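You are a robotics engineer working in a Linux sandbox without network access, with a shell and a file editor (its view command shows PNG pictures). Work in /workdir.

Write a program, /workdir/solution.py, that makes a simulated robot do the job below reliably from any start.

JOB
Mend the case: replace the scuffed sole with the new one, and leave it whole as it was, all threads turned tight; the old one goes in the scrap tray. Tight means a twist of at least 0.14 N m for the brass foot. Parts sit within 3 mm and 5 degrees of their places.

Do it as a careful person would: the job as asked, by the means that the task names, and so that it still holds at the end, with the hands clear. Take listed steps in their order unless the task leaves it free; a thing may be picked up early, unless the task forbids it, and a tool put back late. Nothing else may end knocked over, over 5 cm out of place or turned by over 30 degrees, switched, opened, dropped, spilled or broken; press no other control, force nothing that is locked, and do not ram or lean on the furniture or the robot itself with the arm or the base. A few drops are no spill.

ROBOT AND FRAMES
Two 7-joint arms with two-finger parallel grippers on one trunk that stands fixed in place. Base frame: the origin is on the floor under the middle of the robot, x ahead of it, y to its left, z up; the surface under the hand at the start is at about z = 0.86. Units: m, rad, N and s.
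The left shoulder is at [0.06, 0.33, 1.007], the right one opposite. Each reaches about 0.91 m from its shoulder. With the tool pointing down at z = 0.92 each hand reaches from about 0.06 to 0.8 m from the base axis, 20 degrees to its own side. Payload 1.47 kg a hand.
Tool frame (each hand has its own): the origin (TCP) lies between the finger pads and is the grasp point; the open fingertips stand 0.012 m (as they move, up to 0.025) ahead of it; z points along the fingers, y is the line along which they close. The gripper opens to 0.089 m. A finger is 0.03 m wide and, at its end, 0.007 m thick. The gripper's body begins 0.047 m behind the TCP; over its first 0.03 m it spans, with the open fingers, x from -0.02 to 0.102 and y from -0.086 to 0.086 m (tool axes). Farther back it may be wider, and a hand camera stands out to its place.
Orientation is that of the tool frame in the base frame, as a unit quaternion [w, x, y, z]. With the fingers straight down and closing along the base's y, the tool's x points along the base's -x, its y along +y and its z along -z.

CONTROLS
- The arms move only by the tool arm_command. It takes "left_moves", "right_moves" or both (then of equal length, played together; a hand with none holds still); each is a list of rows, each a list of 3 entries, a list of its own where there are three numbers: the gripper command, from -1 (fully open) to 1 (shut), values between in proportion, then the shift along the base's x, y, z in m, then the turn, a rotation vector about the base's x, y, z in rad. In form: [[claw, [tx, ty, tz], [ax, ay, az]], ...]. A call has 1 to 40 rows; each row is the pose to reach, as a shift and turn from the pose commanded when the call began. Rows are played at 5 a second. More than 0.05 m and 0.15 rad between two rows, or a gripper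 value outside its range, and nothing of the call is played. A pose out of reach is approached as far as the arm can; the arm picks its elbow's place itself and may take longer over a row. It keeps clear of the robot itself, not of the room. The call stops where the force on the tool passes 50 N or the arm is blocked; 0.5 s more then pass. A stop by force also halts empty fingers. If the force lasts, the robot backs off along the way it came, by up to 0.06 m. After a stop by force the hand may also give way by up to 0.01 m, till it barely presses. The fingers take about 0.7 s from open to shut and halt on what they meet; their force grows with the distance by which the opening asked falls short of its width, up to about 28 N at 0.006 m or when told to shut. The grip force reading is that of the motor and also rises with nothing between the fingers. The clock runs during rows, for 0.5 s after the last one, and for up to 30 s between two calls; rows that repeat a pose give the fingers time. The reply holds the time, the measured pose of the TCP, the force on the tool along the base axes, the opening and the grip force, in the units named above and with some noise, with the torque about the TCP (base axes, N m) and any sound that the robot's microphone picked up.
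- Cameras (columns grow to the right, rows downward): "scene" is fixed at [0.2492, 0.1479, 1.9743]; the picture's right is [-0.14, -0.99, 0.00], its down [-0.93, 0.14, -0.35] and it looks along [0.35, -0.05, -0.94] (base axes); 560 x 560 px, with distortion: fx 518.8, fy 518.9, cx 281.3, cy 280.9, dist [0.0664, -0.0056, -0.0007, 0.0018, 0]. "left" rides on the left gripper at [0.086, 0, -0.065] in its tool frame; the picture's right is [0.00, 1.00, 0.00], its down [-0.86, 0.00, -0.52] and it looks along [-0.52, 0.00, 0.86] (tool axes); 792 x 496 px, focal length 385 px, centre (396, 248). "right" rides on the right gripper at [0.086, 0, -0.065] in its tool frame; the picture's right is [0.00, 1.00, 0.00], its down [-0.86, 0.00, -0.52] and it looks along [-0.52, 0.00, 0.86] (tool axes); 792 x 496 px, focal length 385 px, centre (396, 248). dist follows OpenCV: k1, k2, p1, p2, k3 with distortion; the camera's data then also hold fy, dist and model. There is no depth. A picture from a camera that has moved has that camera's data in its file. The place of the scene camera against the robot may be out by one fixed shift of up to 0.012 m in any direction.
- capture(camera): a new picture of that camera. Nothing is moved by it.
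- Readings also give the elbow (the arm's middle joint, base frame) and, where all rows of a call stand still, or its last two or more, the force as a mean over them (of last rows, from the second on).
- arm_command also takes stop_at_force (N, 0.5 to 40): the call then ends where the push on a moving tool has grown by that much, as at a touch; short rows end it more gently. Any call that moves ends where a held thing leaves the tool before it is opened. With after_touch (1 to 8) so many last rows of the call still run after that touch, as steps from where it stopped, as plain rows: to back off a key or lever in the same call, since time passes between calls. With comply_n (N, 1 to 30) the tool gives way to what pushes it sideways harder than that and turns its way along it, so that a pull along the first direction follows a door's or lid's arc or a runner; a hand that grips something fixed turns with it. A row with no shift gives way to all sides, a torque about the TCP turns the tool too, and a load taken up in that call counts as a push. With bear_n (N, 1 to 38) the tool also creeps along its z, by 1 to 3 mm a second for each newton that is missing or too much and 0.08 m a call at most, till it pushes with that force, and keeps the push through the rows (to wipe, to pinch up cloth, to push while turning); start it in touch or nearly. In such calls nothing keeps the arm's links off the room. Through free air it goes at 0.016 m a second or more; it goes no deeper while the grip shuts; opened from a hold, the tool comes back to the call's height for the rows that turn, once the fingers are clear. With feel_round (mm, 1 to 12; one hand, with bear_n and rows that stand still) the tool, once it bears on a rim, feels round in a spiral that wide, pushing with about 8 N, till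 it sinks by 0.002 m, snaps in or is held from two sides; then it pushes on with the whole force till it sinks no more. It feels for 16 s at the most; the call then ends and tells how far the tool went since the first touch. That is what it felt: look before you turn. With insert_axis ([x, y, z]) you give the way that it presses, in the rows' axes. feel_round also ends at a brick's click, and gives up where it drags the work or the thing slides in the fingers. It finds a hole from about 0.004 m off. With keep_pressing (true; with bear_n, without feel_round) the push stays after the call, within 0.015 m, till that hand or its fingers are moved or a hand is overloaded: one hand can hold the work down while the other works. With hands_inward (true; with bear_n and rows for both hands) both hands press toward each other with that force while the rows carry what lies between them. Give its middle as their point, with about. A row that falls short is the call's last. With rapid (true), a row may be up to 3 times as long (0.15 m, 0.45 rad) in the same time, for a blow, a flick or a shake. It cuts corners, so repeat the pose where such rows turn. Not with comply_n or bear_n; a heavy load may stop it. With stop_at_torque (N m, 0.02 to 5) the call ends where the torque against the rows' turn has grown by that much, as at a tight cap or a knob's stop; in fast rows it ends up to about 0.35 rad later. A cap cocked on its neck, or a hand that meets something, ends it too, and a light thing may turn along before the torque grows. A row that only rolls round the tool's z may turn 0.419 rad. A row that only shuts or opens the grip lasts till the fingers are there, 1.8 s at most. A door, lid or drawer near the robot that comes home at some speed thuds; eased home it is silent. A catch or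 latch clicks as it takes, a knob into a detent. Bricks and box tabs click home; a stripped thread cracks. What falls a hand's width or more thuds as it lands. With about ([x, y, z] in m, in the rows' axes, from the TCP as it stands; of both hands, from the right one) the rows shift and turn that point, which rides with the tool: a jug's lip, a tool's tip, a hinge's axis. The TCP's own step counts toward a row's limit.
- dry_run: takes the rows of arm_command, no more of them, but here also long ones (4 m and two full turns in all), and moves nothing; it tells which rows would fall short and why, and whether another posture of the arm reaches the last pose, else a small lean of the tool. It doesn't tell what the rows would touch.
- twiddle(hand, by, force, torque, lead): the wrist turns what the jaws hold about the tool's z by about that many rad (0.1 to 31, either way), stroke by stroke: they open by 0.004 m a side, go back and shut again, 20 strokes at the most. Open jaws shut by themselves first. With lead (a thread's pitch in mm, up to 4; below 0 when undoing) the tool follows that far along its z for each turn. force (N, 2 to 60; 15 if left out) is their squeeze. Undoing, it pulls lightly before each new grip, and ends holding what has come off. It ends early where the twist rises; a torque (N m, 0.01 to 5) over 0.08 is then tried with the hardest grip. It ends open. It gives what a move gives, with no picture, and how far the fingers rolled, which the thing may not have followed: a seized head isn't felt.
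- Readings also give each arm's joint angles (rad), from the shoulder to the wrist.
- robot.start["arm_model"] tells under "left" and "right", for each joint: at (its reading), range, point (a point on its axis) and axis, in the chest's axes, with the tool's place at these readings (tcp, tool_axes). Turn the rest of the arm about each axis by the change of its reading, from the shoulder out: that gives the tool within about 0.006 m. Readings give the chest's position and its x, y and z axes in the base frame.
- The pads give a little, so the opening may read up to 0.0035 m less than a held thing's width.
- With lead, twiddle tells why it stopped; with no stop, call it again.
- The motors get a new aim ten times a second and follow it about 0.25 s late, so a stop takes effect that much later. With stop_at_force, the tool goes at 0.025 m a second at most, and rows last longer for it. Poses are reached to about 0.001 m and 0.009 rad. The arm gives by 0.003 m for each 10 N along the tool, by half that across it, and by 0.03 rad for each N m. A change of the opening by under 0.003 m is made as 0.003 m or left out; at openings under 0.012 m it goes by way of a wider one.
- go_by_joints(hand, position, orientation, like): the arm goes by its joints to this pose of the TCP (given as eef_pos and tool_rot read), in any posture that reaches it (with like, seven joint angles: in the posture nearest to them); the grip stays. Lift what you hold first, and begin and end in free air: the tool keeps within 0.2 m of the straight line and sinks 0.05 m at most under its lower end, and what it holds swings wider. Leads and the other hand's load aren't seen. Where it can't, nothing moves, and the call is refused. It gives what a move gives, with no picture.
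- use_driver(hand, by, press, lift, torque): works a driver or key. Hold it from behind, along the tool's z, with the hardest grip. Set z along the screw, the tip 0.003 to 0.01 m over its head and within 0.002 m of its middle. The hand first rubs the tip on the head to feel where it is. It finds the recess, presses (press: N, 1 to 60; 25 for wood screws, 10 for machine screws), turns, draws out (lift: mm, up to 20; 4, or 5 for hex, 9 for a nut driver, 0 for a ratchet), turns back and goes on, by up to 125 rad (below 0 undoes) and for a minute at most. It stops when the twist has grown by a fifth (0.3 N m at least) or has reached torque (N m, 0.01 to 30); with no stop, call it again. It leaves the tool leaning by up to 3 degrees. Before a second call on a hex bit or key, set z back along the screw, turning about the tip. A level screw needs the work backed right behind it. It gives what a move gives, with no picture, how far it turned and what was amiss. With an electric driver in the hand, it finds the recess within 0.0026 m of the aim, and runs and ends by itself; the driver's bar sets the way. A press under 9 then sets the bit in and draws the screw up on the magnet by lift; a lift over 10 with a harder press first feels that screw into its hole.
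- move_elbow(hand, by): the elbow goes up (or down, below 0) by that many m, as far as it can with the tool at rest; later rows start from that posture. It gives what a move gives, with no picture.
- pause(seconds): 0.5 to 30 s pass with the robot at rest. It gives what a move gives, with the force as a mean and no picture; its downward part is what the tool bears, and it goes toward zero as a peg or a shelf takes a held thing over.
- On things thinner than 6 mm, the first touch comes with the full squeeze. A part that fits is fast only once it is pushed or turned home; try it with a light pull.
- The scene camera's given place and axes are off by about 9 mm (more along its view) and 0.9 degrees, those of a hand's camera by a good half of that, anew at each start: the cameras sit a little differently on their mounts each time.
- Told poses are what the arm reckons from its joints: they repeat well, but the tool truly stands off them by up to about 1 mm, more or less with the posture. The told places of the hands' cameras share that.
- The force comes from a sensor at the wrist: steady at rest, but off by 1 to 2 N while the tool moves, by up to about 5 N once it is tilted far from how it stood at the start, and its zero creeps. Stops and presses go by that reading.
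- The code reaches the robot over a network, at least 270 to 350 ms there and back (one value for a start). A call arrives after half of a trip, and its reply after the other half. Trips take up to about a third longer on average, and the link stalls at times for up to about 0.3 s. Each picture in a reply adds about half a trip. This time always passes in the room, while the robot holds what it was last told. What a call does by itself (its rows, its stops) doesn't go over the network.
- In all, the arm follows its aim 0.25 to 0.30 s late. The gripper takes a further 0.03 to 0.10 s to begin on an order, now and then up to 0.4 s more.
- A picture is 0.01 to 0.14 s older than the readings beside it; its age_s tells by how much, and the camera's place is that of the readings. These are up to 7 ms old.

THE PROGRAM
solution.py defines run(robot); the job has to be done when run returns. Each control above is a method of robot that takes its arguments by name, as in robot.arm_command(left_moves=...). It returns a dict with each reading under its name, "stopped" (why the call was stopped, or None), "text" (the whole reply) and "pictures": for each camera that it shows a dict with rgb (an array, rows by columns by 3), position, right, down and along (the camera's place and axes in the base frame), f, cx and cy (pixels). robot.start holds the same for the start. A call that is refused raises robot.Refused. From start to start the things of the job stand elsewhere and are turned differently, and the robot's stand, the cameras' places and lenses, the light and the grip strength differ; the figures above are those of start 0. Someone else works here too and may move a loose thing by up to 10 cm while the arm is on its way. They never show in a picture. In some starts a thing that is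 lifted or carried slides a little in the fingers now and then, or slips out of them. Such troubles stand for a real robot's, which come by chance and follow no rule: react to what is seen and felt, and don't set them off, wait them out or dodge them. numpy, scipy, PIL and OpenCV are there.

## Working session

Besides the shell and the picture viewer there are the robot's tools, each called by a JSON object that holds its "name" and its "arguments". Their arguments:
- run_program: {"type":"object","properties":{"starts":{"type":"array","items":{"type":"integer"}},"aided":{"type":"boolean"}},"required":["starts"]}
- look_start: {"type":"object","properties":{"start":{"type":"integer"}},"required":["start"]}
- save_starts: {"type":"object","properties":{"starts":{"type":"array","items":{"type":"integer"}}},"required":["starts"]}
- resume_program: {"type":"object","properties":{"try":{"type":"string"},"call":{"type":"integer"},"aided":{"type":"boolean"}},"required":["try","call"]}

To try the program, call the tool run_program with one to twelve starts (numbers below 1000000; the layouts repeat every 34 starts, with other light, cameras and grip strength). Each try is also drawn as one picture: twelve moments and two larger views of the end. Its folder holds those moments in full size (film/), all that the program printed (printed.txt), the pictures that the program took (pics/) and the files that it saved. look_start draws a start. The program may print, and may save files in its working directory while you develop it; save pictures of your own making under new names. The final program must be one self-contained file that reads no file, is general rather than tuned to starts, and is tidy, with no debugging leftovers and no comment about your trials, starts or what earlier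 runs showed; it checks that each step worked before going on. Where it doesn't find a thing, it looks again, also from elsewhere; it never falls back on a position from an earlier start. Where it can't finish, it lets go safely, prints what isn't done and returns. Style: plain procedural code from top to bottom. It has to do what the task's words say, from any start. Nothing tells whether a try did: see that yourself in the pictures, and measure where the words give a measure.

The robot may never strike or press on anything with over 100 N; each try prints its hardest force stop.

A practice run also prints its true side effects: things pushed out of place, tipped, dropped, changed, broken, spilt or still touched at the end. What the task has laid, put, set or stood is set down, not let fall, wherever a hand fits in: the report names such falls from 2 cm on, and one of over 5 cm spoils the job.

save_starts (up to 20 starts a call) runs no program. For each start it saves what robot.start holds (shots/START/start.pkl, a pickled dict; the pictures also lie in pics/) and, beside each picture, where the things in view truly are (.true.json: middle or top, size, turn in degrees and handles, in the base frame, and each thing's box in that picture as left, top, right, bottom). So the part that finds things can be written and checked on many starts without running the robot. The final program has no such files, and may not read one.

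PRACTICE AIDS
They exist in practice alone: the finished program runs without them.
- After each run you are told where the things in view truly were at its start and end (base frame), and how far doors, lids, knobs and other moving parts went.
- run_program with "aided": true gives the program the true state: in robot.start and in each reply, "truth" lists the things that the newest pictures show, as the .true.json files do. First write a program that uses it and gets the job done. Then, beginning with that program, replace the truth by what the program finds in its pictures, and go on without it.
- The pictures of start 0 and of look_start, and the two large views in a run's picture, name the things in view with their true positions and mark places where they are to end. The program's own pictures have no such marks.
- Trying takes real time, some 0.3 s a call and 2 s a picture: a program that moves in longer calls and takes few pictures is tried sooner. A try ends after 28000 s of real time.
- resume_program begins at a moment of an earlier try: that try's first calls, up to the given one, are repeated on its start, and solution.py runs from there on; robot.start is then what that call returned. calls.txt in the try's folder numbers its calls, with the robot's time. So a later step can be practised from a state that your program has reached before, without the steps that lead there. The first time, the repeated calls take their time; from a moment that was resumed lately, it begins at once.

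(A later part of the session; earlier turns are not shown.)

```bash
cd /workdir && cat src/dbg.py src/x2.py src/x4.py res.py build.sh ev.sh sub.py; ls runs | tail -30; ls runs/018_start28; cat runs/018_start28/log.txt | cut -c1-200 | tail -150
```

```text
# ---- practice only
import pickle as _pk, time as _tm
_log = open("log.txt", "w", buffering=1)
_n = [0]
def note(*a):
    print("    ", *a, file=_log)
_call = call
def call(name, **k):
    t = _tm.time()
    r = _call(name, **k)
    _n[0] += 1
    if "truth" in r: state["truth"] = r["truth"]
    if name != "capture" and "left_eef_pos" in r:
        h = k.get("hand") or ("left" if "left_moves" in k else "right" if "right_moves" in k else "left")
        p, R = tool(h); f, l = facing_and_lean(R)
        rows = k.get(h + "_moves")
        txt = "|".join(x for x in r["text"].split("\n") if x and not x.startswith(("left_", "right_", "chest", "clock", "stopped", "truth", "left joints", "right joints")))
        print("#%d t=%.1f %s %s %s%s -> p=%s f=%.2f l=%.2f F=%s T=%s gap=%.4f gf=%.0f j=%s %s %s" % (_n[0], r["clock"], h[0], name if not rows else "%dr" % len(rows),
              "" if not rows else "[%.2f %s %s]" % (rows[-1][0], np.round(np.array(rows[-1][1]) * 1000, 1), ' '.join('%.1f' % x for x in np.degrees(rows[-1][2]))),
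              {a[-6:]: b for a, b in k.items() if "moves" not in a and a not in ("hand", "rapid", "position", "orientation", "like")} or "", np.round(p * 1000, 1), np.degrees(f), np.degrees(np.linalg.norm(l)),
              r[h + "_ft_force"], r[h + "_torque"], r[h + "_finger_gap"], r[h + "_grasp_force"], ",".join("%.1f" % x for x in r[h + "_joint angles"]), r["stopped"] or "", txt[:300]), file=_log)
    return r
_look = look
def look(hand):
    import sys
    v = _look(hand)
    who = "<".join(sys._getframe(i).f_code.co_name for i in (1, 2, 3))
    _pk.dump({"hand": hand, "tool": v["tool"], "gap": float(reading(hand, "finger_gap")), "fix": state["correction"][hand], "case": state.get("case"), "grip": state.get("grip"), "who": who,
              "truth": state.get("truth"), "state": {a: b for a, b in state.items() if a not in ("robot", "reading", "truth", "bare")}}, open("v%03d.pk" % _n[0], "wb"))
    if "bare" in state and "bare saved" not in globals(): globals()["bare saved"] = _pk.dump(state["bare"], open("bare.pk", "wb"))
    print("#%d look %s %s" % (_n[0], hand, who), file=_log)
    return v

def _wrap(name):
    f = globals()[name]
    def g(*a, **k):
        print(">>", name, file=_log)
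        r = f(*a, **k)
        if state.get("truth") is not None:
            print("<<", name, r if isinstance(r, (bool, np.bool_)) else "", "; ".join("%s %s %s/%s" % (x["name"].split()[-1] if "sole" not in x["name"] else x["name"][:3], " ".join("%d" % round(1000 * v) for v in x["centre"]), int(x["yaw"]), x.get("tilt")) for x in state["truth"] if "centre" in x and not x["name"].startswith("repair")), file=_log)
        return r
    globals()[name] = g
for _f in "slide_case unscrew park_foot pick_rim pick_sole put_down fit_over_studs pick_foot start_foot tighten calibrate fetch_foot tip_foot".split():
    if _f in globals(): _wrap(_f)


_run0 = run
def run(robot):
    import traceback
    try:
        _run0(robot)
    except Exception as e:
        traceback.print_exc(file=_log); print("CRASH", repr(e)[:100], traceback.extract_tb(e.__traceback__)[-1][1:3])


def _true_feet():
    return [(np.round(np.array(x["centre"]) * 1000).astype(int).tolist(), x.get("tilt")) for x in state["truth"] if x["name"] == "brass foot"]


_run = run
_take = take_foot_off
def take_foot_off(number):
    _take(number)
    if number < 1:
        return
    rng = np.random.default_rng(int(state["case"][0][0] * 1e6))
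    pick_foot()
    for trial in range(7):
        home = at_height(foot_spot(0.02), TRAVEL)
        goal = stud(rng.integers(4), TRAVEL)
        s = rng.uniform(0.25, 1.0)
        travel("left", home, tool_axes(outward("left", home) + rng.uniform(-1.5, 1.5)))
        if holds("left"):
            way = s * (goal - home); count = int(np.linalg.norm(way) / 0.035) + 1
            rows = [[1.0 if k < count - 1 else 0.2, [float(v) for v in way * k / count], [0, 0, 0]] for k in range(1, count + 1)]
            call("arm_command", left_moves=rows); state["gap"]["left"] = 0.036; state["aim"]["left"] = tool("left")
        set_foot_down(tool("left"))
        t0 = state["reading"]["clock"]
        note("DROP", trial, np.round(state["feet"][0] * 1000), round(s, 2))
        pick_foot()
        note("GOT", trial, round(state["reading"]["clock"] - t0), _true_feet())
        print("got", trial, round(state["reading"]["clock"] - t0), end="; ")
        if state["reading"]["clock"] > 1100:
            break
    park_foot()
    raise Stuck("test over")


_rng = []
_done = set()
_carry = carry_plate
def carry_plate(hand, name, place, axes):
    import sys
    if not _rng: _rng.append(np.random.default_rng(int(state["home"][0] * 1e6)))
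    rng = _rng[0]
    import traceback
    stage = next(f for f in (x.name for x in traceback.extract_stack()) if f in ("take_rim_off", "take_old_sole_off", "scrap_old_sole", "put_new_sole_on", "put_rim_on"))
    if stage in _done or sys._getframe(1).f_code.co_name == "pick_plate" or not holds(hand):
        return _carry(hand, name, place, axes)
    _done.add(stage)
    here, here_axes = tool(hand)
    fly(hand, at_height(here, max(TRAVEL, here[2])), here_axes)
    s = rng.uniform(0.1, 0.75) if "off" in stage else rng.uniform(0.35, 1.0)
    goal = at_height(here + s * (place - here), TRAVEL)
    f0, l0 = facing_and_lean(here_axes); f1, l1 = facing_and_lean(axes)
    ax = tool_axes(f0 + s * wrap(f1 - f0), l0 + s * (l1 - l0))
    way = (goal - tool(hand)[0]); n = np.linalg.norm(way); step = way / n * min(0.035, n / 2)
    fly(hand, goal - 2 * step, ax)
    call("arm_command", **{hand + "_moves": [[1.0, [float(v) for v in step * .5], [0, 0, 0]], [0.4, [float(v) for v in step * 1.4], [0, 0, 0]], [0.4, [float(v) for v in step * 2.3], [0, 0, 0]]]})
    state["gap"][hand] = 0.036; state["aim"][hand] = tool(hand)
    state[name] = compose(tool(hand), state["grip"])
    call("pause", seconds=1.0)
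    r = state["robot"].capture(camera="scene")
    t = [x for x in r["truth"] if "centre" in x and x["name"] == {"rim": "guard rim", "old sole": "scuffed sole"}.get(name, name)]
    txt = "%s %s" % (stage.split("_")[1][0] + stage[-1], [(int(x["centre"][2] * 1000), x.get("tilt")) for x in t])
    note("DROP", stage, round(s, 2), np.round(state[name][0] * 1000), t)
    print(txt, end="; ")
    return False


def screw_foot_on(number):
    raise Stuck("test over")
# python res.py run_dir look_number "code" : writes src/x5.py, which resumes with the state saved at that look
import sys,pickle,base64,zlib
d,n,code=sys.argv[1:4]
p=pickle.load(open('runs/%s/v%03d.pk'%(d,int(n)),'rb')); s=p['state']; s['bare']=pickle.load(open('runs/%s/bare.pk'%d,'rb'))
blob=base64.b64encode(zlib.compress(pickle.dumps(s))).decode()
open('src/x5.py','w').write('''

def _run0(robot):
    import base64, zlib
    state.update(_pk.loads(zlib.decompress(base64.b64decode("%s"))))
    state.update(robot=robot, reading=robot.start)
    state["aim"] = {hand: tool(hand) for hand in SHOULDER}
    try:
        %s
        print("Done")
    except Stuck as e:
        print("Stuck", e); give_up()
'''%(blob,code))
cd /workdir && cat src/a_head.py src/b_see.py src/c_move.py src/d_job.py src/dbg.py $@ > solution.py && python -c "import solution" && rm -f log.txt
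# events after the last DROP (or last n lines)
L=runs/$1/log.txt; a=$(grep -n "${3:-DROP}" $L | tail -1 | cut -d: -f1); tail -n +${a:-1} $L | grep "^<<\|DROP\|foot seen\|bore\|widths\|  fetch\|foot \[\|left the tool\|leant\|out of reach\|look" | sed 's/array//g; s/foot \([0-9]* [-0-9]* [0-9]*\)/F \1/g; s/; scu.*//; s/look left look<//; s/<pick_foot.*//' | sh show.sh 140 | awk '/^#[0-9]* find_foot/{printf "%s ",$1; next} /^#[0-9]* pick_foot/{printf "%s ",$1; next} {sub(/^ +/,""); print}' | head -${2:-30}
import re
def sub(f,a,b,c=1):
    f='src/'+f if not f.startswith('/') and '_' in f and f[1]=='_' else f
    s=open(f).read(); assert s.count(a)>=1,(f,a); assert c==0 or s.count(a)==c,(f,a,s.count(a)); open(f,'w').write(s.replace(a,b))
def func(f,name,new):
    f='src/'+f; s=open(f).read(); m=re.search(r'^def %s\(.*?(?=^\S|\Z)'%name,s,re.S|re.M); assert m,name
    tail=m.group(0)[len(m.group(0).rstrip('\n')):]
    open(f,'w').write(s[:m.start()]+(new.strip('\n')+tail if new else '')+s[m.end():])
012_start2
012_start22
012_start3
012_start5
012_start6
012_start8
013_start13
013_start14
013_start16
013_start17
013_start18
013_start19
013_start20
013_start21
013_start4
013_start7
016_start4
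017_start11
017_start17
017_start23
017_start24
017_start25
017_start26
017_start27
017_start28
017_start29
017_start30
017_start31
017_start33
018_start28
bare.pk
calls.txt
film
film.png
log.txt
pics
printed.txt
solution.py
v002.pk
v005.pk
v016.pk
v018.pk
v021.pk
v030.pk
v037.pk
v040.pk
v051.pk
v053.pk
v055.pk
v064.pk
v072.pk
v074.pk
v076.pk
v078.pk
v080.pk
v082.pk
v084.pk
v087.pk
v089.pk
v092.pk
v095.pk
v097.pk
v099.pk
v102.pk
v113.pk
v115.pk
v117.pk
v120.pk
v130.pk
v137.pk
v139.pk
v142.pk
v151.pk
v158.pk
v160.pk
v163.pk
v165.pk
v168.pk
v179.pk
v181.pk
v183.pk
v185.pk
v187.pk
v189.pk
v191.pk
v193.pk
v195.pk
v197.pk
v200.pk
v209.pk
v211.pk
v214.pk
v223.pk
v225.pk
v228.pk
v237.pk
v239.pk
v241.pk
v243.pk
v245.pk
v247.pk
v249.pk
v251.pk
v253.pk
v255.pk
v257.pk
v259.pk
     case [507.5  51.2 960. ] 64.47
>> pick_sole
#166 t=683.8 l 7r [0.06 [117.7 325.9 -35. ] -0.0 -0.0 97.9] -> p=[ 625.7  376.6 1049.8] f=72.91 l=0.32 F=[0.5, -0.1, -0.6] T=[0.03, 0.08, 0.01] gap=0.0423 gf=0 j=0.6,0.5,-1.0,1.4,0.4,1.5,1.0  
#167 t=685.3 l 3r [0.06 [ -0.    0.1 -99.2] 0.0 0.1 -0.0] -> p=[624.7 377.  950.9] f=72.91 l=0.23 F=[0.2, -0.3, -0.4] T=[0.06, 0.03, 0.0] gap=0.0423 gf=0 j=0.7,0.5,-0.9,1.6,0.4,1.2,0.9  
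#168 look left look<pick_plate<pick_sole
     close new sole [625.8 377.2 867.5] 162.71 0 0.93
#169 t=687.6 l 3r [0.06 [  0.4   0.3 -14.8] 0.0 0.0 -0.1] -> p=[626.  377.1 936. ] f=72.91 l=0.23 F=[0.3, -0.4, -0.3] T=[0.08, 0.05, 0.01] gap=0.0423 gf=0 j=0.7,0.5,-0.9,1.7,0.5,1.2,0.9  
#170 t=691.1 l 17r [0.06 [  0.   -0.  -49.5] 0.0 0.0 0.0]{'_force': 4.0} -> p=[625.8 376.6 896.9] f=73.01 l=0.16 F=[0.2, -0.3, 0.1] T=[0.08, 0.08, 0.0] gap=0.0423 gf=0 j=0.7,0.6,-0.9,1.7,0.5,1.1,0.9 s
#171 t=692.5 l 2r [0.06 [0. 0. 2.] 0.0 0.0 0.0] -> p=[625.8 376.5 899.2] f=72.91 l=0.36 F=[0.3, -0.3, -0.5] T=[0.07, 0.04, 0.01] gap=0.0423 gf=0 j=0.7,0.6,-0.9,1.7,0.5,1.1,0.9  
#172 t=694.2 l 2r [1.00 [0. 0. 0.] 0.0 0.0 0.0] -> p=[625.8 376.6 899. ] f=72.91 l=0.36 F=[0.7, -0.3, -0.5] T=[0.01, 0.08, 0.01] gap=0.0219 gf=27 j=0.7,0.6,-0.9,1.7,0.5,1.1,0.9  
#173 t=697.8 l 13r [1.00 [ 0.  0. 35.] 0.0 0.0 0.0]{'_force': 9} -> p=[625.6 377.  933.8] f=72.91 l=0.36 F=[0.3, -0.2, -2.3] T=[0.05, 0.04, 0.01] gap=0.0219 gf=28 j=0.7,0.5,-0.9,1.7,0.4,1.2,0.9  
<< pick_sole True case 504 53 920 -116/0; new 626 378 917 -17/0; rim 306 165 863 -90/0; foot 360 350 868 -27/0; foot 295 380 868 23/0; foot 311 445 868 -40/0; foot 375 415 868 -9/0; scu 570 -264 878 -
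>> fit_over_studs
#174 t=699.5 l 4r [1.00 [ -0.2   0.3 116.1] -0.1 -0.1 -0.0] -> p=[ 625.5  377.5 1050. ] f=72.91 l=0.36 F=[0.3, -0.4, -2.1] T=[0.09, 0.05, 0.0] gap=0.0219 gf=28 j=0.6,0.5,-0.9,1.4,0.4,1.5,1.0  
#175 t=703.0 l 12r [1.00 [ -80.7 -194.8    0. ] 0.1 0.0 -79.8] -> p=[ 544.5  182.6 1050.2] f=-7.22 l=0.26 F=[0.4, -0.2, -2.0] T=[0.04, 0.07, 0.0] gap=0.0219 gf=27 j=1.0,0.1,-0.7,1.7,0.1,1.4,0.1  
#176 t=704.5 l 3r [0.40 [-30.7 -74.4   0. ] 0.0 0.0 0.0] -> p=[ 514.1  108.4 1050.1] f=-6.88 l=0.26 F=[0.4, -0.3, -0.6] T=[0.07, 0.06, 0.01] gap=0.0261 gf=0 j=1.0,0.1,-0.6,1.7,0.1,1.4,0.3  
#177 t=706.4 l pause {'econds': 1.0} -> p=[ 514.2  108.4 1050. ] f=-7.00 l=0.26 F=[0.4, -0.2, -0.5] T=[0.04, 0.07, 0.0] gap=0.0261 gf=0 j=1.0,0.1,-0.6,1.7,0.1,1.4,0.3  
     DROP put_new_sole_on 0.81 [ 515.  109. 1019.] [{'name': 'new sole', 'centre': [0.543, 0.217, 0.939], 'size': [0.206, 0.121, 0.028], 'yaw': -111.0, 'tilt': 36, 'foot_top_z': [0.868, 1.011]}]
<< fit_over_studs  case 503 53 920 -116/0; new 543 217 939 -111/36; rim 306 165 863 -90/0; foot 360 350 868 -27/0; foot 295 380 868 23/0; foot 311 445 868 -40/0; foot 375 415 868 -9/0; scu 570 -264 87
#178 t=708.8 l 2r [-1.00 [ 0.6  0.4 -0.1] -0.2 -0.1 -0.2] -> p=[ 514.5  108.5 1050.2] f=-7.45 l=0.36 F=[0.4, -0.2, -0.4] T=[0.05, 0.05, 0.0] gap=0.0888 gf=0 j=1.0,0.1,-0.6,1.7,0.1,1.4,0.3  
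#179 look left look<find<find_plate
     find new sole (array([502.9,  60.5, 952.5]), np.float64(64.56), 1) 0.64
#180 t=718.2 l 2r [-1.00 [-11.8 -48.3  27.5] 0.1 0.0 -18.3] -> p=[ 503.6   60.9 1077.4] f=-25.77 l=0.16 F=[0.4, -0.4, -0.5] T=[0.07, 0.05, 0.0] gap=0.0888 gf=0 j=1.0,0.2,-0.6,1.6,0.1,1.5,0.0  
#181 look left look<find<find_plate
     find new sole (array([495.7,  42.8, 972.5]), np.float64(-117.07), 14) 0.56
     seated [-13.8 -10.3  35.2  38.7] [10.7 12.8  0.   4.4]
>> pick_sole
#182 t=727.4 l 6r [0.06 [ -8.9 -23.2 -18.9] -0.6 1.7 -91.1] -> p=[ 494.8   38.2 1058.9] f=-116.82 l=1.91 F=[0.2, -0.3, -0.5] T=[0.06, 0.02, 0.0] gap=0.0423 gf=0 j=1.0,0.2,-0.4,1.5,0.1,1.4,-1.5  
#183 look left look<pick_plate<pick_sole
     close new sole [503.1  46.3 968.3] 64.52 4 0.98
<< pick_sole False case 503 53 920 -116/0; new 543 217 939 -111/36; rim 306 165 863 -90/0; foot 360 350 868 -27/0; foot 295 380 868 23/0; foot 311 445 868 -40/0; foot 375 415 868 -9/0; scu 570 -264 87
#184 t=730.1 l 6r [-1.00 [ 1.4  5.3 -8.7] 0.6 -1.8 89.6] -> p=[ 496.1   43.7 1049.4] f=-27.07 l=0.36 F=[0.5, -0.4, -0.4] T=[0.07, 0.06, 0.0] gap=0.0888 gf=0 j=1.1,0.2,-0.6,1.6,0.1,1.4,0.0  
#185 look left look<find<find_plate
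     find new sole (array([496.9,  18.8, 981.7]), np.float64(-115.52), 25) 0.53
     seated [47.3 -3.9 47.2 -4. ] [33.8 33.8  0.   0. ]
>> pick_sole
#186 t=740.4 l 11r [0.06 [ -8.5 -19.6  18.3] -0.1 -0.1 -178.5] -> p=[ 487.2   23.3 1067.8] f=154.23 l=0.11 F=[0.3, -0.4, -0.5] T=[0.08, 0.04, 0.0] gap=0.0420 gf=0 j=0.9,0.2,-0.3,1.5,0.1,1.4,-3.0  
#187 look left look<pick_plate<pick_sole
     close new sole [497.1  20.9 985.5] 64.42 23 0.47
<< pick_sole False case 503 53 920 -116/0; new 543 217 939 -111/36; rim 306 165 863 -90/0; foot 360 350 868 -27/0; foot 295 380 868 23/0; foot 311 445 868 -40/0; foot 375 415 868 -9/0; scu 570 -264 87
#188 t=744.1 l 11r [-1.00 [  9.6  -4.6 -18.1] -0.1 -0.0 -180.0] -> p=[ 497.4   19.3 1050. ] f=-25.54 l=0.26 F=[0.2, -0.3, -0.7] T=[0.07, 0.03, 0.0] gap=0.0885 gf=0 j=1.1,0.2,-0.6,1.6,0.1,1.4,0.1  
#189 look left look<find<find_plate
     find new sole (array([497.7,  50.2, 955.5]), np.float64(64.29), 3) 0.59
#190 t=752.6 l 2r [-1.00 [ 0.7 31.3 30.5] 0.0 -0.0 -0.2] -> p=[ 497.6   50.8 1080.2] f=-25.65 l=0.11 F=[0.2, -0.3, -0.6] T=[0.06, 0.02, 0.0] gap=0.0885 gf=0 j=1.1,0.2,-0.6,1.5,0.1,1.5,0.1  
#191 look left look<find<find_plate
     find new sole (array([361.7, 159. , 868.7]), np.float64(71.37), 11) 0.6
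#192 t=762.1 l 4r [-1.00 [-135.9  108.7  -30.5] 0.0 0.0 7.1] -> p=[ 361.9  158.2 1050.2] f=-18.76 l=0.00 F=[0.1, -0.2, -0.5] T=[0.06, 0.01, 0.0] gap=0.0885 gf=0 j=1.1,-0.5,-0.5,2.2,-0.2,1.4,0.4  
#193 look left look<find<find_plate
     find new sole (array([281.9, 164.2, 861. ]), np.float64(90.05), 1) 0.86
#194 t=764.4 l 3r [-1.00 [-79.9   5.4  -0. ] -0.0 -0.0 18.7] -> p=[ 281.6  163.7 1049.8] f=0.23 l=0.26 F=[0.3, -0.3, -0.6] T=[0.07, 0.04, 0.0] gap=0.0885 gf=0 j=1.0,-0.7,-0.3,2.4,-0.2,1.5,0.9  
#195 look left look<find<find_plate
     find new sole (array([282.4, 164. , 863.4]), np.float64(90.12), 1) 0.75
     seated [-98.2 -95.6 -97.5 -95. ] [ 94.4 202.9 182.2 289.1]
#196 t=767.9 l 5r [-1.00 [ 225.7 -112.9   35. ] 0.0 0.0 -25.6] -> p=[ 507.    51.6 1084.5] f=-25.65 l=0.11 F=[0.2, -0.4, -0.5] T=[0.08, 0.03, 0.0] gap=0.0885 gf=0 j=1.0,0.2,-0.6,1.5,0.1,1.5,0.0  
#197 look left look<find<find_case
     find case (array([507. ,  51.3, 959.4]), np.float64(64.52), 0) 0.85
     case [507.2  51.4 960. ] 64.51
>> pick_sole
#198 t=770.9 l 5r [0.06 [-224.6  112.6  -34.9] 0.2 -0.1 25.7] -> p=[ 282.4  163.9 1049.9] f=0.34 l=0.41 F=[0.4, -0.2, -0.5] T=[0.06, 0.05, 0.0] gap=0.0417 gf=0 j=1.1,-0.7,-0.3,2.4,-0.2,1.5,0.9  
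#199 t=772.4 l 3r [0.06 [ 1.000e-01 -0.000e+00 -1.028e+02] -0.0 0.0 -0.0] -> p=[281.9 163.9 947.3] f=0.34 l=0.36 F=[0.1, -0.3, -0.4] T=[0.06, 0.02, 0.0] gap=0.0417 gf=0 j=1.0,-0.7,-0.4,2.7,-0.3,1.2,0.
#200 look left look<pick_plate<pick_sole
     close new sole [282.5 164.7 861.1] 90.13 1 0.61
#201 t=774.5 l 3r [0.06 [ -0.3   0.7 -17.5] -0.2 0.0 -0.0] -> p=[282.5 164.5 929.9] f=0.34 l=0.34 F=[0.3, -0.4, -0.5] T=[0.08, 0.04, 0.0] gap=0.0417 gf=0 j=1.0,-0.7,-0.4,2.7,-0.3,1.1,0.9  
#202 t=777.8 l 17r [0.06 [ -0.    0.  -49.6] 0.0 0.0 0.0]{'_force': 4.0} -> p=[282.4 164.6 890.7] f=0.34 l=0.34 F=[0.1, 0.0, -0.2] T=[0.03, 0.03, 0.01] gap=0.0417 gf=0 j=1.0,-0.6,-0.4,2.8,-0.3,1.0,0.9
#203 t=779.1 l 2r [0.06 [0. 0. 2.] 0.0 0.0 0.0] -> p=[282.3 164.4 892.9] f=0.34 l=0.34 F=[0.3, -0.4, -0.4] T=[0.08, 0.04, 0.0] gap=0.0417 gf=0 j=1.0,-0.6,-0.4,2.8,-0.3,1.0,0.9  
#204 t=780.8 l 2r [1.00 [0. 0. 0.] 0.0 0.0 0.0] -> p=[282.3 164.5 892.8] f=0.34 l=0.34 F=[0.2, -0.4, -0.5] T=[0.08, 0.03, 0.0] gap=0.0000 gf=20 j=1.0,-0.6,-0.4,2.8,-0.3,1.0,0.9  
#205 t=782.2 l 2r [0.19 [0. 0. 0.] 0.0 0.0 0.0] -> p=[282.3 164.5 892.8] f=0.34 l=0.34 F=[0.2, -0.2, -0.5] T=[0.06, 0.03, 0.0] gap=0.0360 gf=0 j=1.0,-0.6,-0.4,2.8,-0.3,1.0,0.9  
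#206 t=784.0 l 4r [0.19 [ 0.2  0.  40. ] 0.0 0.0 0.0] -> p=[282.4 164.9 932.8] f=0.34 l=0.34 F=[0.2, -0.3, -0.6] T=[0.07, 0.02, 0.0] gap=0.0360 gf=0 j=1.0,-0.7,-0.3,2.7,-0.2,1.1,0.9  
<< pick_sole False case 503 53 920 -116/0; new 543 217 939 -111/36; rim 306 165 863 -90/0; foot 360 350 868 -27/0; foot 295 380 868 23/0; foot 311 445 868 -40/0; foot 375 415 868 -9/0; scu 570 -264 87
#207 t=785.5 l 3r [-1.00 [ -0.2   0.3 117.2] 0.0 -0.0 0.0] -> p=[ 282.5  165.1 1050.5] f=-0.11 l=0.11 F=[0.3, -0.1, -0.6] T=[0.04, 0.04, 0.0] gap=0.0888 gf=0 j=1.1,-0.7,-0.3,2.4,-0.2,1.5,0.9  
#208 t=786.8 l 2r [-1.00 [ 0.1 -0.3 -0.1] 0.0 -0.3 -0.1] -> p=[ 282.3  164.1 1050.4] f=-0.23 l=0.11 F=[0.3, 0.0, -0.5] T=[0.03, 0.04, 0.0] gap=0.0888 gf=0 j=1.1,-0.7,-0.3,2.4,-0.2,1.5,0.9  
#209 look left look<find<find_plate
     find new sole (array([282.5, 164.7, 862.4]), np.float64(90.16), 2) 0.63
     seated [-99.9 -95.4 -99.9 -95.4] [ 94.3 202.7 182.1 289. ]
#210 t=796.2 l 5r [-1.00 [ 224.7 -113.1   34.9] -0.0 0.0 -25.5] -> p=[ 507.5   51.2 1083.4] f=-25.54 l=0.11 F=[0.2, -0.2, -0.8] T=[0.05, 0.03, 0.0] gap=0.0888 gf=0 j=1.1,0.2,-0.6,1.5,0.1,1.5,0.0  
#211 look left look<find<find_case
     find case (array([507.2,  51.3, 959.6]), np.float64(64.55), 0) 0.84
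     case [507.3  51.3 960. ] 64.52
>> pick_sole
#212 t=799.0 l 5r [0.06 [-224.1  113.3  -34.7] 0.0 0.0 25.7] -> p=[ 283.6  165.1 1050. ] f=-0.11 l=0.47 F=[0.3, 0.0, -0.6] T=[0.02, 0.04, -0.01] gap=0.0417 gf=0 j=1.1,-0.7,-0.3,2.4,-0.2,1.5,0.9  
#213 t=800.5 l 3r [0.06 [-1.000e-01 -1.000e-01 -1.036e+02] -0.0 0.1 0.1] -> p=[282.3 164.8 946.9] f=0.00 l=0.23 F=[0.4, -0.1, -0.4] T=[0.03, 0.05, 0.0] gap=0.0417 gf=0 j=1.1,-0.7,-0.4,2.7,-0.3,1.2,0.9
#214 look left look<pick_plate<pick_sole
     close new sole [282.4 164.6 861.1] 90.18 1 0.62
#215 t=802.6 l 3r [0.06 [ -0.8   0.  -16.8] -0.1 0.0 0.0] -> p=[281.9 164.7 929.7] f=-0.11 l=0.23 F=[0.1, -0.3, -0.5] T=[0.07, 0.02, 0.0] gap=0.0417 gf=0 j=1.0,-0.7,-0.4,2.7,-0.3,1.1,0.9  
#216 t=806.0 l 17r [0.06 [  0.   -0.1 -49.5] 0.0 0.0 0.0]{'_force': 4.0} -> p=[282.2 164.7 890.9] f=-0.11 l=0.23 F=[0.2, 0.1, -0.1] T=[0.05, 0.04, -0.01] gap=0.0417 gf=0 j=1.0,-0.6,-0.4,2.8,-0.3,1.0,0
#217 t=807.4 l 2r [0.06 [0. 0. 2.] 0.0 0.0 0.0] -> p=[282.  164.2 893. ] f=-0.11 l=0.23 F=[0.1, -0.1, -0.5] T=[0.04, 0.0, 0.0] gap=0.0417 gf=0 j=1.0,-0.6,-0.4,2.8,-0.3,1.0,0.9  
#218 t=809.0 l 2r [1.00 [0. 0. 0.] 0.0 0.0 0.0] -> p=[281.9 164.4 892.8] f=0.11 l=0.26 F=[0.4, -0.1, -0.8] T=[0.04, 0.05, -0.01] gap=0.0000 gf=20 j=1.0,-0.6,-0.4,2.8,-0.3,1.0,0.9  
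#219 t=810.7 l 2r [0.19 [0. 0. 0.] 0.0 0.0 0.0] -> p=[282.  164.4 892.9] f=0.11 l=0.26 F=[0.3, -0.1, -0.7] T=[0.04, 0.04, -0.01] gap=0.0360 gf=0 j=1.0,-0.6,-0.4,2.8,-0.3,1.0,0.9  
#220 t=812.4 l 4r [0.19 [ 0.1  0.2 40. ] 0.0 0.0 0.0] -> p=[282.1 164.4 932.9] f=0.11 l=0.26 F=[0.3, 0.0, -0.6] T=[0.02, 0.04, -0.01] gap=0.0360 gf=0 j=1.0,-0.7,-0.4,2.7,-0.2,1.1,0.9  
<< pick_sole False case 503 53 920 -116/0; new 543 217 939 -111/36; rim 306 165 863 -90/0; foot 360 350 868 -27/0; foot 295 380 868 23/0; foot 311 445 868 -40/0; foot 375 415 868 -9/0; scu 570 -264 87
#221 t=813.9 l 3r [-1.00 [-1.000e-01 -2.000e-01  1.171e+02] -0.1 0.2 0.1] -> p=[ 281.4  164.6 1049.8] f=0.11 l=0.36 F=[0.3, -0.2, -0.6] T=[0.06, 0.05, -0.01] gap=0.0885 gf=0 j=1.1,-0.7,-0.3,2.4,-0.2,1
#222 t=815.2 l 2r [-1.00 [0.4 0.1 0. ] 0.3 -0.1 0.1] -> p=[ 282.3  165.2 1049.8] f=0.11 l=0.36 F=[0.3, -0.2, -0.7] T=[0.05, 0.05, 0.0] gap=0.0885 gf=0 j=1.1,-0.7,-0.3,2.4,-0.2,1.5,0.9  
#223 look left look<find<find_plate
     find new sole (array([282.5, 164.5, 862.8]), np.float64(-89.91), 2) 0.61
     seated [-99.7 -95.4 -99.  -94.6] [ 94.3 202.8 182.  288.9]
#224 t=824.6 l 5r [-1.00 [ 224.9 -113.4   35. ] 0.1 -0.0 -25.6] -> p=[ 506.9   50.7 1084.2] f=-25.54 l=0.16 F=[0.2, -0.4, -0.7] T=[0.09, 0.02, 0.0] gap=0.0885 gf=0 j=1.1,0.2,-0.6,1.5,0.1,1.5,0.0  
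#225 look left look<find<find_case
     find case (array([507.2,  51.5, 959.5]), np.float64(64.61), 0) 0.86
     case [507.2  51.5 960. ] 64.53
>> pick_sole
#226 t=827.4 l 5r [0.06 [-224.   113.2  -34.8] 0.2 -0.0 25.6] -> p=[ 283.6  164.8 1050.2] f=0.34 l=0.23 F=[0.0, -0.2, -0.8] T=[0.05, 0.0, 0.0] gap=0.0420 gf=0 j=1.1,-0.7,-0.3,2.4,-0.2,1.5,0.9  
#227 t=828.9 l 3r [0.06 [-1.000e-01 -1.000e-01 -1.032e+02] -0.0 0.0 -0.0] -> p=[283.  164.7 947.6] f=0.34 l=0.32 F=[0.1, -0.2, -0.5] T=[0.06, 0.02, 0.0] gap=0.0420 gf=0 j=1.1,-0.7,-0.4,2.7,-0.3,1.2,0.
#228 look left look<pick_plate<pick_sole
     close new sole [282.7 164.4 861. ] 90.09 0 0.62
#229 t=831.2 l 3r [0.06 [ -0.6  -0.  -17.4] -0.2 -0.0 -0.1] -> p=[282.6 164.5 929.6] f=0.23 l=0.26 F=[0.2, -0.3, -0.6] T=[0.07, 0.02, 0.0] gap=0.0420 gf=0 j=1.1,-0.7,-0.4,2.7,-0.3,1.1,0.9  
#230 t=834.6 l 17r [0.06 [  0.   -0.  -49.5] 0.0 0.0 0.0]{'_force': 4.0} -> p=[282.5 164.1 890.9] f=0.23 l=0.16 F=[0.1, -0.2, -0.5] T=[0.05, 0.01, 0.0] gap=0.0420 gf=0 j=1.0,-0.6,-0.4,2.8,-0.3,1.0,0.9
#231 t=835.9 l 2r [0.06 [0. 0. 2.] 0.0 0.0 0.0] -> p=[282.5 164.1 893.2] f=0.23 l=0.26 F=[0.2, -0.3, -0.7] T=[0.07, 0.02, 0.0] gap=0.0420 gf=0 j=1.0,-0.6,-0.4,2.8,-0.3,1.0,0.9  
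#232 t=837.5 l 2r [1.00 [0. 0. 0.] 0.0 0.0 0.0] -> p=[282.5 164.2 893.1] f=0.23 l=0.26 F=[0.2, -0.2, -0.7] T=[0.06, 0.02, 0.0] gap=0.0000 gf=22 j=1.0,-0.6,-0.4,2.8,-0.3,1.0,0.9  
#233 t=839.3 l 2r [0.19 [0. 0. 0.] 0.0 0.0 0.0] -> p=[282.5 164.1 893.1] f=0.23 l=0.26 F=[0.3, -0.2, -0.6] T=[0.06, 0.04, 0.0] gap=0.0360 gf=0 j=1.0,-0.6,-0.4,2.8,-0.3,1.0,0.9  
#234 t=841.0 l 4r [0.19 [-0.1  0.2 40. ] 0.0 0.0 0.0] -> p=[282.2 164.9 932.9] f=0.23 l=0.26 F=[0.2, -0.1, -0.7] T=[0.04, 0.02, 0.0] gap=0.0360 gf=0 j=1.0,-0.7,-0.4,2.7,-0.3,1.1,0.9  
<< pick_sole False case 503 53 920 -116/0; new 543 217 939 -111/36; rim 306 165 863 -90/0; foot 360 350 868 -27/0; foot 295 380 868 23/0; foot 311 445 868 -40/0; foot 375 415 868 -9/0; scu 570 -264 87
#235 t=842.5 l 3r [-1.00 [ -0.2   0.5 117. ] -0.0 -0.0 -0.0] -> p=[ 281.6  165.1 1050.3] f=0.34 l=0.34 F=[0.2, -0.2, -0.8] T=[0.06, 0.03, 0.0] gap=0.0888 gf=0 j=1.1,-0.7,-0.3,2.4,-0.2,1.5,0.9  
#236 t=843.8 l 2r [-1.00 [ 0.6 -0.6 -0.1] 0.2 0.2 -0.2] -> p=[ 282.4  164.3 1050.4] f=0.34 l=0.23 F=[0.2, -0.2, -0.7] T=[0.06, 0.03, 0.0] gap=0.0888 gf=0 j=1.1,-0.7,-0.3,2.4,-0.2,1.5,0.9  
#237 look left look<find<find_plate
     find new sole (array([258.3, 204.7, 913.9]), np.float64(-91.79), 56) 0.66
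#238 t=854.6 l 11r [-1.00 [-24.4  40.3  -0.1] 0.1 0.0 -179.5] -> p=[ 258.6  205.1 1049.6] f=-179.31 l=0.23 F=[0.3, -0.3, -0.7] T=[0.07, 0.04, 0.0] gap=0.0888 gf=0 j=1.9,-1.3,-0.6,2.4,-0.6,1.9,-1.6  
#239 look left look<find<find_plate
     find new sole (array([198.8, 192.2, 926.5]), np.float64(90.17), 79) 0.7
#240 t=865.0 l 11r [-1.00 [-59.5 -12.6   1.6] -0.0 0.1 179.6] -> p=[ 199.3  192.3 1050.8] f=0.34 l=0.32 F=[0.2, -0.1, -0.6] T=[0.05, 0.01, 0.0] gap=0.0888 gf=0 j=0.9,-1.0,-0.1,2.5,-0.1,1.6,0.9  
#241 look left look<find<find_plate
     find new sole (array([233.8, 162. , 922.4]), np.float64(-89.65), 75) 0.79
#242 t=871.7 l 11r [-1.00 [ 34.9 -30.3  -1.4] 0.1 -0.1 179.9] -> p=[ 234.5  161.9 1049.4] f=-179.89 l=0.16 F=[0.2, -0.1, -0.6] T=[0.05, 0.02, 0.0] gap=0.0888 gf=0 j=1.9,-1.2,-0.6,2.4,-0.6,1.8,-1.6  
#243 look left look<find<find_plate
     find new sole (array([193.9, 146.5, 919.4]), np.float64(90.57), 74) 0.63
#244 t=882.1 l 11r [-1.00 [-40.  -15.4   0.1] 0.0 -0.0 -179.9] -> p=[ 193.8  146.5 1050.2] f=-0.11 l=0.16 F=[0.3, -0.3, -0.6] T=[0.07, 0.03, 0.0] gap=0.0888 gf=0 j=1.0,-0.9,-0.0,2.5,-0.0,1.5,1.0  
#245 look left look<find<find_plate
     find new sole (array([240.6, 153.7, 956.9]), np.float64(-89.74), 74) 0.74
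#246 t=892.5 l 11r [-1.00 [46.7  7.2 31.8] 0.0 -0.0 180.0] -> p=[ 240.4  153.8 1082.1] f=-179.89 l=0.16 F=[0.1, -0.3, -0.8] T=[0.06, 0.0, 0.0] gap=0.0888 gf=0 j=2.0,-1.1,-0.6,2.3,-0.5,1.8,-1.6  
#247 look left look<find<find_plate
     find new sole (array([276.6, 165.2, 862.3]), np.float64(89.96), 5) 0.61
#248 t=902.6 l 11r [-1.00 [ 36.   11.5 -31.9] 0.0 0.0 179.8] -> p=[ 277.2  165.3 1050. ] f=0.00 l=0.36 F=[0.2, -0.3, -0.7] T=[0.06, 0.02, 0.0] gap=0.0888 gf=0 j=1.0,-0.7,-0.3,2.4,-0.2,1.5,0.8  
#249 look left look<find<find_plate
     find new sole (array([254.5, 129.1, 916.5]), np.float64(-89.54), 61) 0.8
#250 t=909.3 l 11r [-1.00 [-22.2 -36.1   0. ] -0.1 -0.0 -179.8] -> p=[ 254.5  129.6 1049.5] f=-179.89 l=0.11 F=[0.2, 0.1, -0.7] T=[0.01, 0.02, 0.01] gap=0.0888 gf=0 j=2.0,-1.0,-0.7,2.3,-0.6,1.7,-1.7  
#251 look left look<find<find_plate
     find new sole (array([196.7, 128.4, 929.4]), np.float64(90.2), 78) 0.69
#252 t=919.5 l 11r [-1.00 [-57.8  -0.8   4.5] -0.0 -0.0 -179.9] -> p=[ 196.4  127.8 1054.9] f=0.34 l=0.11 F=[0.2, -0.1, -0.7] T=[0.05, 0.03, 0.0] gap=0.0888 gf=0 j=1.1,-0.8,-0.0,2.5,-0.0,1.5,1.0  
#253 look left look<find<find_plate
     find new sole (array([242.9, 128.3, 962.6]), np.float64(-89.95), 74) 0.75
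#254 t=930.0 l 11r [-1.00 [46.3 -0.  33. ] 0.0 -0.0 179.9] -> p=[ 242.9  128.8 1087.5] f=179.89 l=0.11 F=[0.2, -0.2, -0.4] T=[0.05, 0.02, 0.0] gap=0.0888 gf=0 j=2.0,-1.0,-0.6,2.2,-0.5,1.8,-1.6  
#255 look left look<find<find_plate
     find new sole (array([192.6, 193.7, 926.7]), np.float64(89.75), 74) 0.61
#256 t=940.3 l 11r [-1.00 [-50.3  65.3 -35.9] 0.0 -0.0 -178.8] -> p=[ 192.4  193.8 1051.5] f=1.49 l=0.26 F=[0.4, -0.2, -0.6] T=[0.06, 0.06, 0.01] gap=0.0888 gf=0 j=0.9,-1.0,-0.1,2.5,-0.0,1.6,0.9  
#257 look left look<find<find_plate
     find new sole (array([239.7, 192.6, 956.9]), np.float64(-89.93), 74) 0.72
#258 t=951.2 l 11r [-1.00 [47.2 -1.1 30.3] -0.0 0.1 178.8] -> p=[ 240.   192.4 1081.7] f=179.77 l=0.36 F=[0.4, -0.2, -0.6] T=[0.06, 0.04, 0.0] gap=0.0888 gf=0 j=2.0,-1.3,-0.6,2.3,-0.6,2.0,-1.6  
#259 look left look<find<find_plate
     find new sole (array([187.6, 219.7, 951.8]), np.float64(89.88), 74) 0.67
#260 t=962.3 l 13r [-1.00 [ 60.2 287.4  88.1] -0.1 0.1 -148.0] -> p=[ 300.4  480.  1169.9] f=32.05 l=0.32 F=[0.2, -0.1, -0.7] T=[0.04, 0.03, 0.0] gap=0.0888 gf=0 j=0.6,-0.8,-0.6,1.9,-0.4,1.9,0.6  
#261 t=963.7 r 2r [-1.00 [ 0.2 -0.   0. ] 0.0 0.0 0.0] -> p=[ 299.8 -479.8 1170. ] f=-32.16 l=0.16 F=[0.0, -0.2, 0.0] T=[0.01, -0.01, 0.0] gap=0.0888 gf=0 j=0.3,-0.7,-0.5,2.0,-0.3,1.8,0.4  
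```

```bash
cd /workdir && ls runs/018_start28/pics | tr '\n' ' '; cat data.py tsee.py crop.py show.sh; grep -n "" runs/018_start28/log.txt | sed -n '/calibrate/,+32p' | cut -c1-260 | head -70
```

```text
217_left.json 217_left.png 219_left.json 219_left.png 222_left.json 222_left.png 233_scene.json 233_scene.png 235_left.json 235_left.png 237_left.json 237_left.png 240_left.json 240_left.png 250_left.json 250_left.png 257_left.json 257_left.png 260_left.json 260_left.png 271_scene.json 271_scene.png 273_left.json 273_left.png 275_left.json 275_left.png 277_left.json 277_left.png 287_left.json 287_left.png 295_right.json 295_right.png 297_right.json 297_right.png 299_right.json 299_right.png 301_right.json 301_right.png 303_right.json 303_right.png 306_right.json 306_right.png 308_right.json 308_right.png 311_right.json 311_right.png 313_right.json 313_right.png 316_right.json 316_right.png 319_right.json 319_right.png 321_right.json 321_right.png 323_right.json 323_right.png 326_right.json 326_right.png 337_scene.json 337_scene.png 339_right.json 339_right.png 341_right.json 341_right.png 343_right.json 343_right.png 346_right.json 346_right.png 357_right.json 357_right.png 364_right.json 364_right.png 366_right.json 366_right.png 369_right.json 369_right.png 379_right.json 379_right.png 386_right.json 386_right.png 388_right.json 388_right.png 391_left.json 391_left.png 393_left.json 393_left.png 396_left.json 396_left.png 407_scene.json 407_scene.png 409_left.json 409_left.png 411_left.json 411_left.png 413_left.json 413_left.png 415_left.json 415_left.png 417_left.json 417_left.png 420_left.json 420_left.png 422_left.json 422_left.png 424_left.json 424_left.png 426_left.json 426_left.png 428_left.json 428_left.png 431_left.json 431_left.png 441_left.json 441_left.png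 443_left.json 443_left.png 446_left.json 446_left.png 455_left.json 455_left.png 457_left.json 457_left.png 461_left.json 461_left.png 470_left.json 470_left.png 472_left.json 472_left.png 474_left.json 474_left.png 477_left.json 477_left.png 479_left.json 479_left.png 481_left.json 481_left.png 483_left.json 483_left.png 485_left.json 485_left.png 488_left.json 488_left.png 490_left.json 490_left.png 492_left.json 492_left.png 494_left.json 494_left.png import pickle,glob,numpy as np,cv2,os
from scipy.spatial.transform import Rotation as Rot
import cal
def getfix(d):
    f=d+'/fix2.pk'
    if not os.path.exists(f):
        pics=[pickle.load(open(x,'rb')) for x in sorted(glob.glob(d+'/*cal_left.pkl'))]
        t=pics[0]['truth']; F=np.array([x['centre'] for x in t if x['name']=='brass foot']); c=F.mean(0)
        e=(F[1]-F[0]+F[3]-F[2]); a=np.arctan2(e[1],e[0])
        fix,_=cal.calibrate(pics,c,a,verbose=False); pickle.dump(fix,open(f,'wb'))
    return pickle.load(open(f,'rb'))
def load(d,n):
    f=glob.glob('%s/%02d_*.pkl'%(d,n))[0]; p=pickle.load(open(f,'rb'))
    p['hand']='left' if 'left' in f else 'right'
    p['fix']=getfix(d) if p['hand']=='left' else np.zeros(6); p['name']=f
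    return p
D=sorted(glob.glob('runs/008*'))
def truth(p,name):
    t=[x for x in p['truth'] if x['name']==name and 'centre' in x]
    return [(np.array(x['centre']),np.radians(x['yaw'])) for x in t]
def sheet(ims,out,cols=3):
    ims=list(ims)
    while len(ims)%cols: ims.append(ims[0]*0)
    cv2.imwrite(out,np.vstack([np.hstack(ims[i:i+cols]) for i in range(0,len(ims),cols)])[:,:,::-1])
import json
def load2(d,n):
    m=pickle.load(open('%s/v%03d.pk'%(d,n),'rb')); k=sorted(int(os.path.basename(f)[1:-3]) for f in glob.glob(d+'/v*.pk')).index(n); b=sorted(f for f in glob.glob(d+'/pics/*.png') if '/000_' not in f and 'scene' not in f)[k][:-4]
    p=json.load(open(b+'.json')); p['rgb']=cv2.imread(b+'.png')[:,:,::-1].copy(); p.update(m); p['name']=b
    return p
def looks(d,who=''):
    o=[]
    for f in sorted(glob.glob(d+'/v*.pk')):
        if who in pickle.load(open(f,'rb'))['who']: o.append(int(os.path.basename(f)[1:-3]))
    return o
from data import *
exec(open('src/a_head.py').read()+open('src/b_see.py').read()+open('src/c_move.py').read()+open('src/d_job.py').read())
def note(*a): print(*a)
_G={}
def gain_of(p):
    if 'gain' in p.get('state',{}): return p['state']['gain'][p['hand']]
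    d=p['name'].split('/pics')[0]
    if (d,p['hand']) not in _G:
        q=load2(d,looks(d,'survey')[p['hand']=='right']); _G[d,p['hand']]=WOOD/colour_at(make_view(q,np.zeros(6),np.ones(3),q['tool'],q['gap']),NEAR_TABLE)
    return _G[d,p['hand']]
def V(p): return make_view(p,p['fix'],gain_of(p),p['tool'],p['gap'])
def draw(v,shape,pose,txt='',crop=None,sc=1):
    im=np.clip(v['rgb'],0,255).astype(np.uint8); 
    m=cv2.morphologyEx(v['clear'],cv2.MORPH_GRADIENT,np.ones((2,2))); im[m>0]=(255,0,255)
    im=cv2.resize(im,None,fx=sc,fy=sc)
    if pose is not None:
        pts,n,off,found,ins=edges_near(v,shape,pose,3)
        for q,o,f,s in zip(project(v,pts),off,found,ins):
            if s: cv2.circle(im,tuple(int(round((x+.5)*sc-.5)) for x in q),1,(0,255,0) if f and abs(o)<1.3 else (255,0,0),-1)
    cv2.putText(im,txt,(4,16),0,0.55,(255,255,0),1); return im
if __name__=='__main__':
    import time
    out=[]
    for d in D:
        row=[]
        for n,shape,z,name in ((10,RIM,SOLE_TOP,'guard rim'),(26,RIM,SOLE_TOP,'guard rim'),(35,SOLE,CASE_TOP,'scuffed sole'),(41,PANEL,CASE_TOP,'scuffed sole'),(42,PANEL,CASE_TOP,'scuffed sole'),(43,SOLE,BOARD_TOP,'new sole'),(49,SOLE,BOARD_TOP,'new sole'),(40,SOLE,TABLE,'scuffed sole'),(34,RIM,TABLE,'guard rim')):
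            p=load(d,n); v=V(p); c,a=truth(p if n not in(41,42) else load(d,35),name)[0]
            t=time.time()
            g=guesses(v,shape,at_height(c+[.02,.01,0],z),0.1,np.radians(np.arange(0,180,3)),0.002)
            f=max((fit(v,shape,x) for x in g),key=lambda f:f[1]*f[2]); t=time.time()-t
            row.append('%d:%5.1f %5.1f %5.1f %.2f/%.2f'%(n,*(1000*(f[0][0]-c)[:2]),np.degrees(wrap(heading(f[0][1][:,0])-a,np.pi)),f[1],f[2]))
            if d==D[1]: out.append(cv2.resize(draw(v,shape,f[0],row[-1]),None,fx=.8,fy=.8,interpolation=cv2.INTER_AREA))
        print(' | '.join(row),'%.2f'%t)
    sheet(out,'pics/a.png')
from tsee import *
import sys
ims=[]
for a in sys.argv[1:]:
    d,n,x,y,*z=a.split(','); p=load2('runs/'+d,int(n)); v=V(p); c=np.array([int(x)/1000,int(y)/1000,int(z[0])/1000 if z else .87])
    g=plane_grid(c,(.045,.045),.0005); im,seen=from_above(v,g); r=(im+4)/WOOD; im=np.clip(im,0,255).astype(np.uint8).copy()
    m=seen&(r[...,2]<0.66*r[...,1])&(r[...,1]>0.68*r[...,0]); im2=im//3; im2[m]=255
    cv2.putText(im,a[9:],(2,12),0,0.4,(255,255,255),1); ims.append(np.vstack([im,im2]))
    print(a,[(np.round(np.array(x['centre'])*1000).tolist(),x.get('tilt')) for x in p['truth'] if x['name']=='brass foot' and apart(x['centre'],c)<.05])
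sheet(ims,'pics/a.png',6)
sed 's/ \[[-0-9. e+]*\[[-0-9. e+]*\][-0-9. ]*\]//; s/ gf=[0-9]*//; s/stopped in row [0-9]* (left hand)//; s/t=[0-9.]* //; s/ T=\[[^]]*\]//; s/; the commanded pose is now the measured one//; s/the force on the tool changed.*/TOUCH/; s/case [0-9].*rim [0-9 /-]*;//' | cut -c1-${1:-190}
106:>> calibrate
107:#73 t=529.5 r 3r [-1.00 [ -3.6  -4.4 -95. ] 0.0 0.1 31.2] -> p=[ 300.7 -185.1  954.1] f=31.10 l=0.11 F=[-0.2, -0.2, 0.2] T=[0.01, -0.03, 0.02] gap=0.0888 gf=0 j=0.5,-0.7,0.0,2.7,0.0,1.1,-0.0  
108:#74 look right look<calibrate<g
109:#75 t=531.7 r 4r [-1.00 [ 6.3 29.4 30.2] -0.0 0.0 -43.0] -> p=[ 307.7 -155.4  984.8] f=-12.05 l=0.11 F=[0.1, -0.2, 0.0] T=[0.02, 0.01, 0.01] gap=0.0888 gf=0 j=0.4,-0.6,0.2,2.5,0.1,1.2,0.7  
110:#76 look right look<calibrate<g
111:#77 t=534.4 r 6r [-1.00 [-36.1 -26.8   0. ] 0.0 0.0 -83.1] -> p=[ 271.1 -182.8  984.6] f=-94.94 l=0.23 F=[0.2, 0.0, -0.6] T=[-0.01, 0.02, 0.01] gap=0.0888 gf=0 j=0.1,-0.9,0.4,2.6,0.3,1.4,1.9  
112:#78 look right look<calibrate<g
113:#79 t=536.2 r 2r [-1.00 [29.9 -2.5 65.1] -0.0 0.0 -0.0] -> p=[ 301.4 -185.  1050. ] f=-94.94 l=0.00 F=[0.0, -0.1, 0.0] T=[0.0, 0.0, 0.0] gap=0.0888 gf=0 j=0.0,-0.8,0.4,2.4,0.3,1.5,1.9  
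114:#80 look right look<calibrate<g
115:#81 t=540.7 r 15r [-1.00 [-11.7 -27.6 -65. ] -0.0 0.0 -107.9] -> p=[ 289.9 -212.1  984.9] f=157.40 l=0.11 F=[0.1, -0.1, -0.1] T=[0.0, 0.02, 0.01] gap=0.0888 gf=0 j=1.1,-0.9,-0.5,2.6,-0.4,1.4,-1.9  
116:#82 look right look<calibrate<g
117:#83 t=543.4 r 6r [-1.00 [40.5 19.3  0. ] -0.0 -0.0 -83.1] -> p=[ 330.4 -193.2  985.7] f=73.90 l=0.16 F=[-0.1, -0.1, 0.0] T=[-0.01, -0.03, 0.01] gap=0.0888 gf=0 j=0.8,-0.6,-0.3,2.5,-0.2,1.2,-0.7  
118:#84 look right look<calibrate<g
119:     correction [-0.00331338 -0.00191718  0.00071348  0.00856689 -0.00429833  0.00502979]
120:<< calibrate True case 504 53 920 -116/0; new 626 378 882 -17/0; rim 306 165 863 -90/0; foot 360 350 868 -27/0; foot 295 380 868 23/0; foot 311 445 868 -40/0; foot 375 415 868 -9/0; scu 305 -181 874 -91/0; tray 570 -264 875 -76/0
121:#85 t=545.8 r 2r [-1.00 [ 0.2  0.  64.9] 0.0 0.1 -0.1] -> p=[ 330.4 -193.5 1050.5] f=73.99 l=0.16 F=[-0.1, 0.0, -0.1] T=[-0.01, -0.02, 0.01] gap=0.0888 gf=0 j=0.8,-0.6,-0.3,2.3,-0.2,1.4,-0.7  
122:#86 t=547.7 r 5r [-1.00 [ 2.418e+02 -6.620e+01 -1.000e-01] -0.1 -0.1 -59.8] -> p=[ 572.2 -259.7 1049.9] f=14.01 l=0.26 F=[0.3, -0.5, -0.2] T=[0.07, 0.05, 0.0] gap=0.0888 gf=0 j=0.6,0.1,-0.5,1.6,0.1,1.4,-0.2  
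123:#87 look right look<find<scrap_old_sole
124:     find tray (array([ 568.7, -263.2,  857.2]), np.float64(103.63), 1) 0.91
125:#88 t=550.5 r 5r [-1.00 [-270.9   74.6    0. ] -0.0 -0.0 -14.4] -> p=[ 301.2 -185.  1049.8] f=-0.34 l=0.26 F=[0.3, -0.1, 0.0] T=[0.01, 0.03, 0.01] gap=0.0888 gf=0 j=0.7,-0.7,-0.1,2.4,-0.1,1.4,0.6  
126:#89 look right look<find<find_plate
127:     find old sole (array([ 304.4, -181.1,  859.1]), np.float64(89.31), 0) 1.0
128:>> pick_sole
129:#90 t=553.1 r 2r [0.06 [3.2 3.8 0. ] 0.2 0.0 -0.4] -> p=[ 304.3 -181.1 1049.9] f=-1.03 l=0.11 F=[0.0, -0.2, 0.3] T=[0.01, -0.02, 0.01] gap=0.0417 gf=0 j=0.7,-0.7,-0.1,2.4,-0.1,1.4,0.7  
130:#91 t=554.6 r 3r [0.06 [   0.    -0.  -107.4] 0.0 0.0 0.1] -> p=[ 304.2 -181.4  942.9] f=-0.34 l=0.34 F=[0.1, -0.4, 0.2] T=[0.03, 0.01, 0.01] gap=0.0417 gf=0 j=0.7,-0.6,-0.2,2.7,-0.1,1.1,0.6  
131:#92 look right look<pick_plate<pick_sole
132:     close old sole [ 308.7 -168.3  878.5] 89.77 2 0.32
133:<< pick_sole False case 504 53 920 -116/0; new 626 378 882 -17/0; rim 306 165 863 -90/0; foot 360 350 868 -27/0; foot 295 380 868 23/0; foot 311 445 868 -40/0; foot 375 415 868 -9/0; scu 285 -261 874 -92/0; tray 570 -264 875 -76/0
134:#93 t=556.8 r 3r [-1.00 [ -0.2  -0.2 107.4] 0.1 -0.0 0.3] -> p=[ 304.  -181.6 1049.6] f=-0.46 l=0.36 F=[-0.2, -0.1, -0.2] T=[0.0, -0.03, 0.01] gap=0.0888 gf=0 j=0.7,-0.7,-0.1,2.4,-0.1,1.4,0.6  
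135:#94 t=558.8 r 5r [-1.00 [ 2.645e+02 -8.180e+01  1.000e-01] -0.3 -0.0 14.0] -> p=[ 569.  -263.1 1050.1] f=13.55 l=0.26 F=[-0.1, -0.2, -0.1] T=[0.01, -0.01, 0.01] gap=0.0888 gf=0 j=0.6,0.1,-0.5,1.7,0.1,1.4,-0.2  
136:#95 look right look<find<scrap_old_sole
137:     find tray (array([ 568.6, -263.9,  857.3]), np.float64(103.59), 1) 0.91
138:#96 t=561.7 r 5r [-1.00 [-264.3   82.1   -0. ] -0.0 -0.0 -14.3] -> p=[ 304.  -181.8 1049.7] f=-0.57 l=0.23 F=[0.2, 0.0, 0.3] T=[-0.02, 0.03, 0.01] gap=0.0888 gf=0 j=0.7,-0.7,-0.1,2.4,-0.1,1.4,0.7  
```

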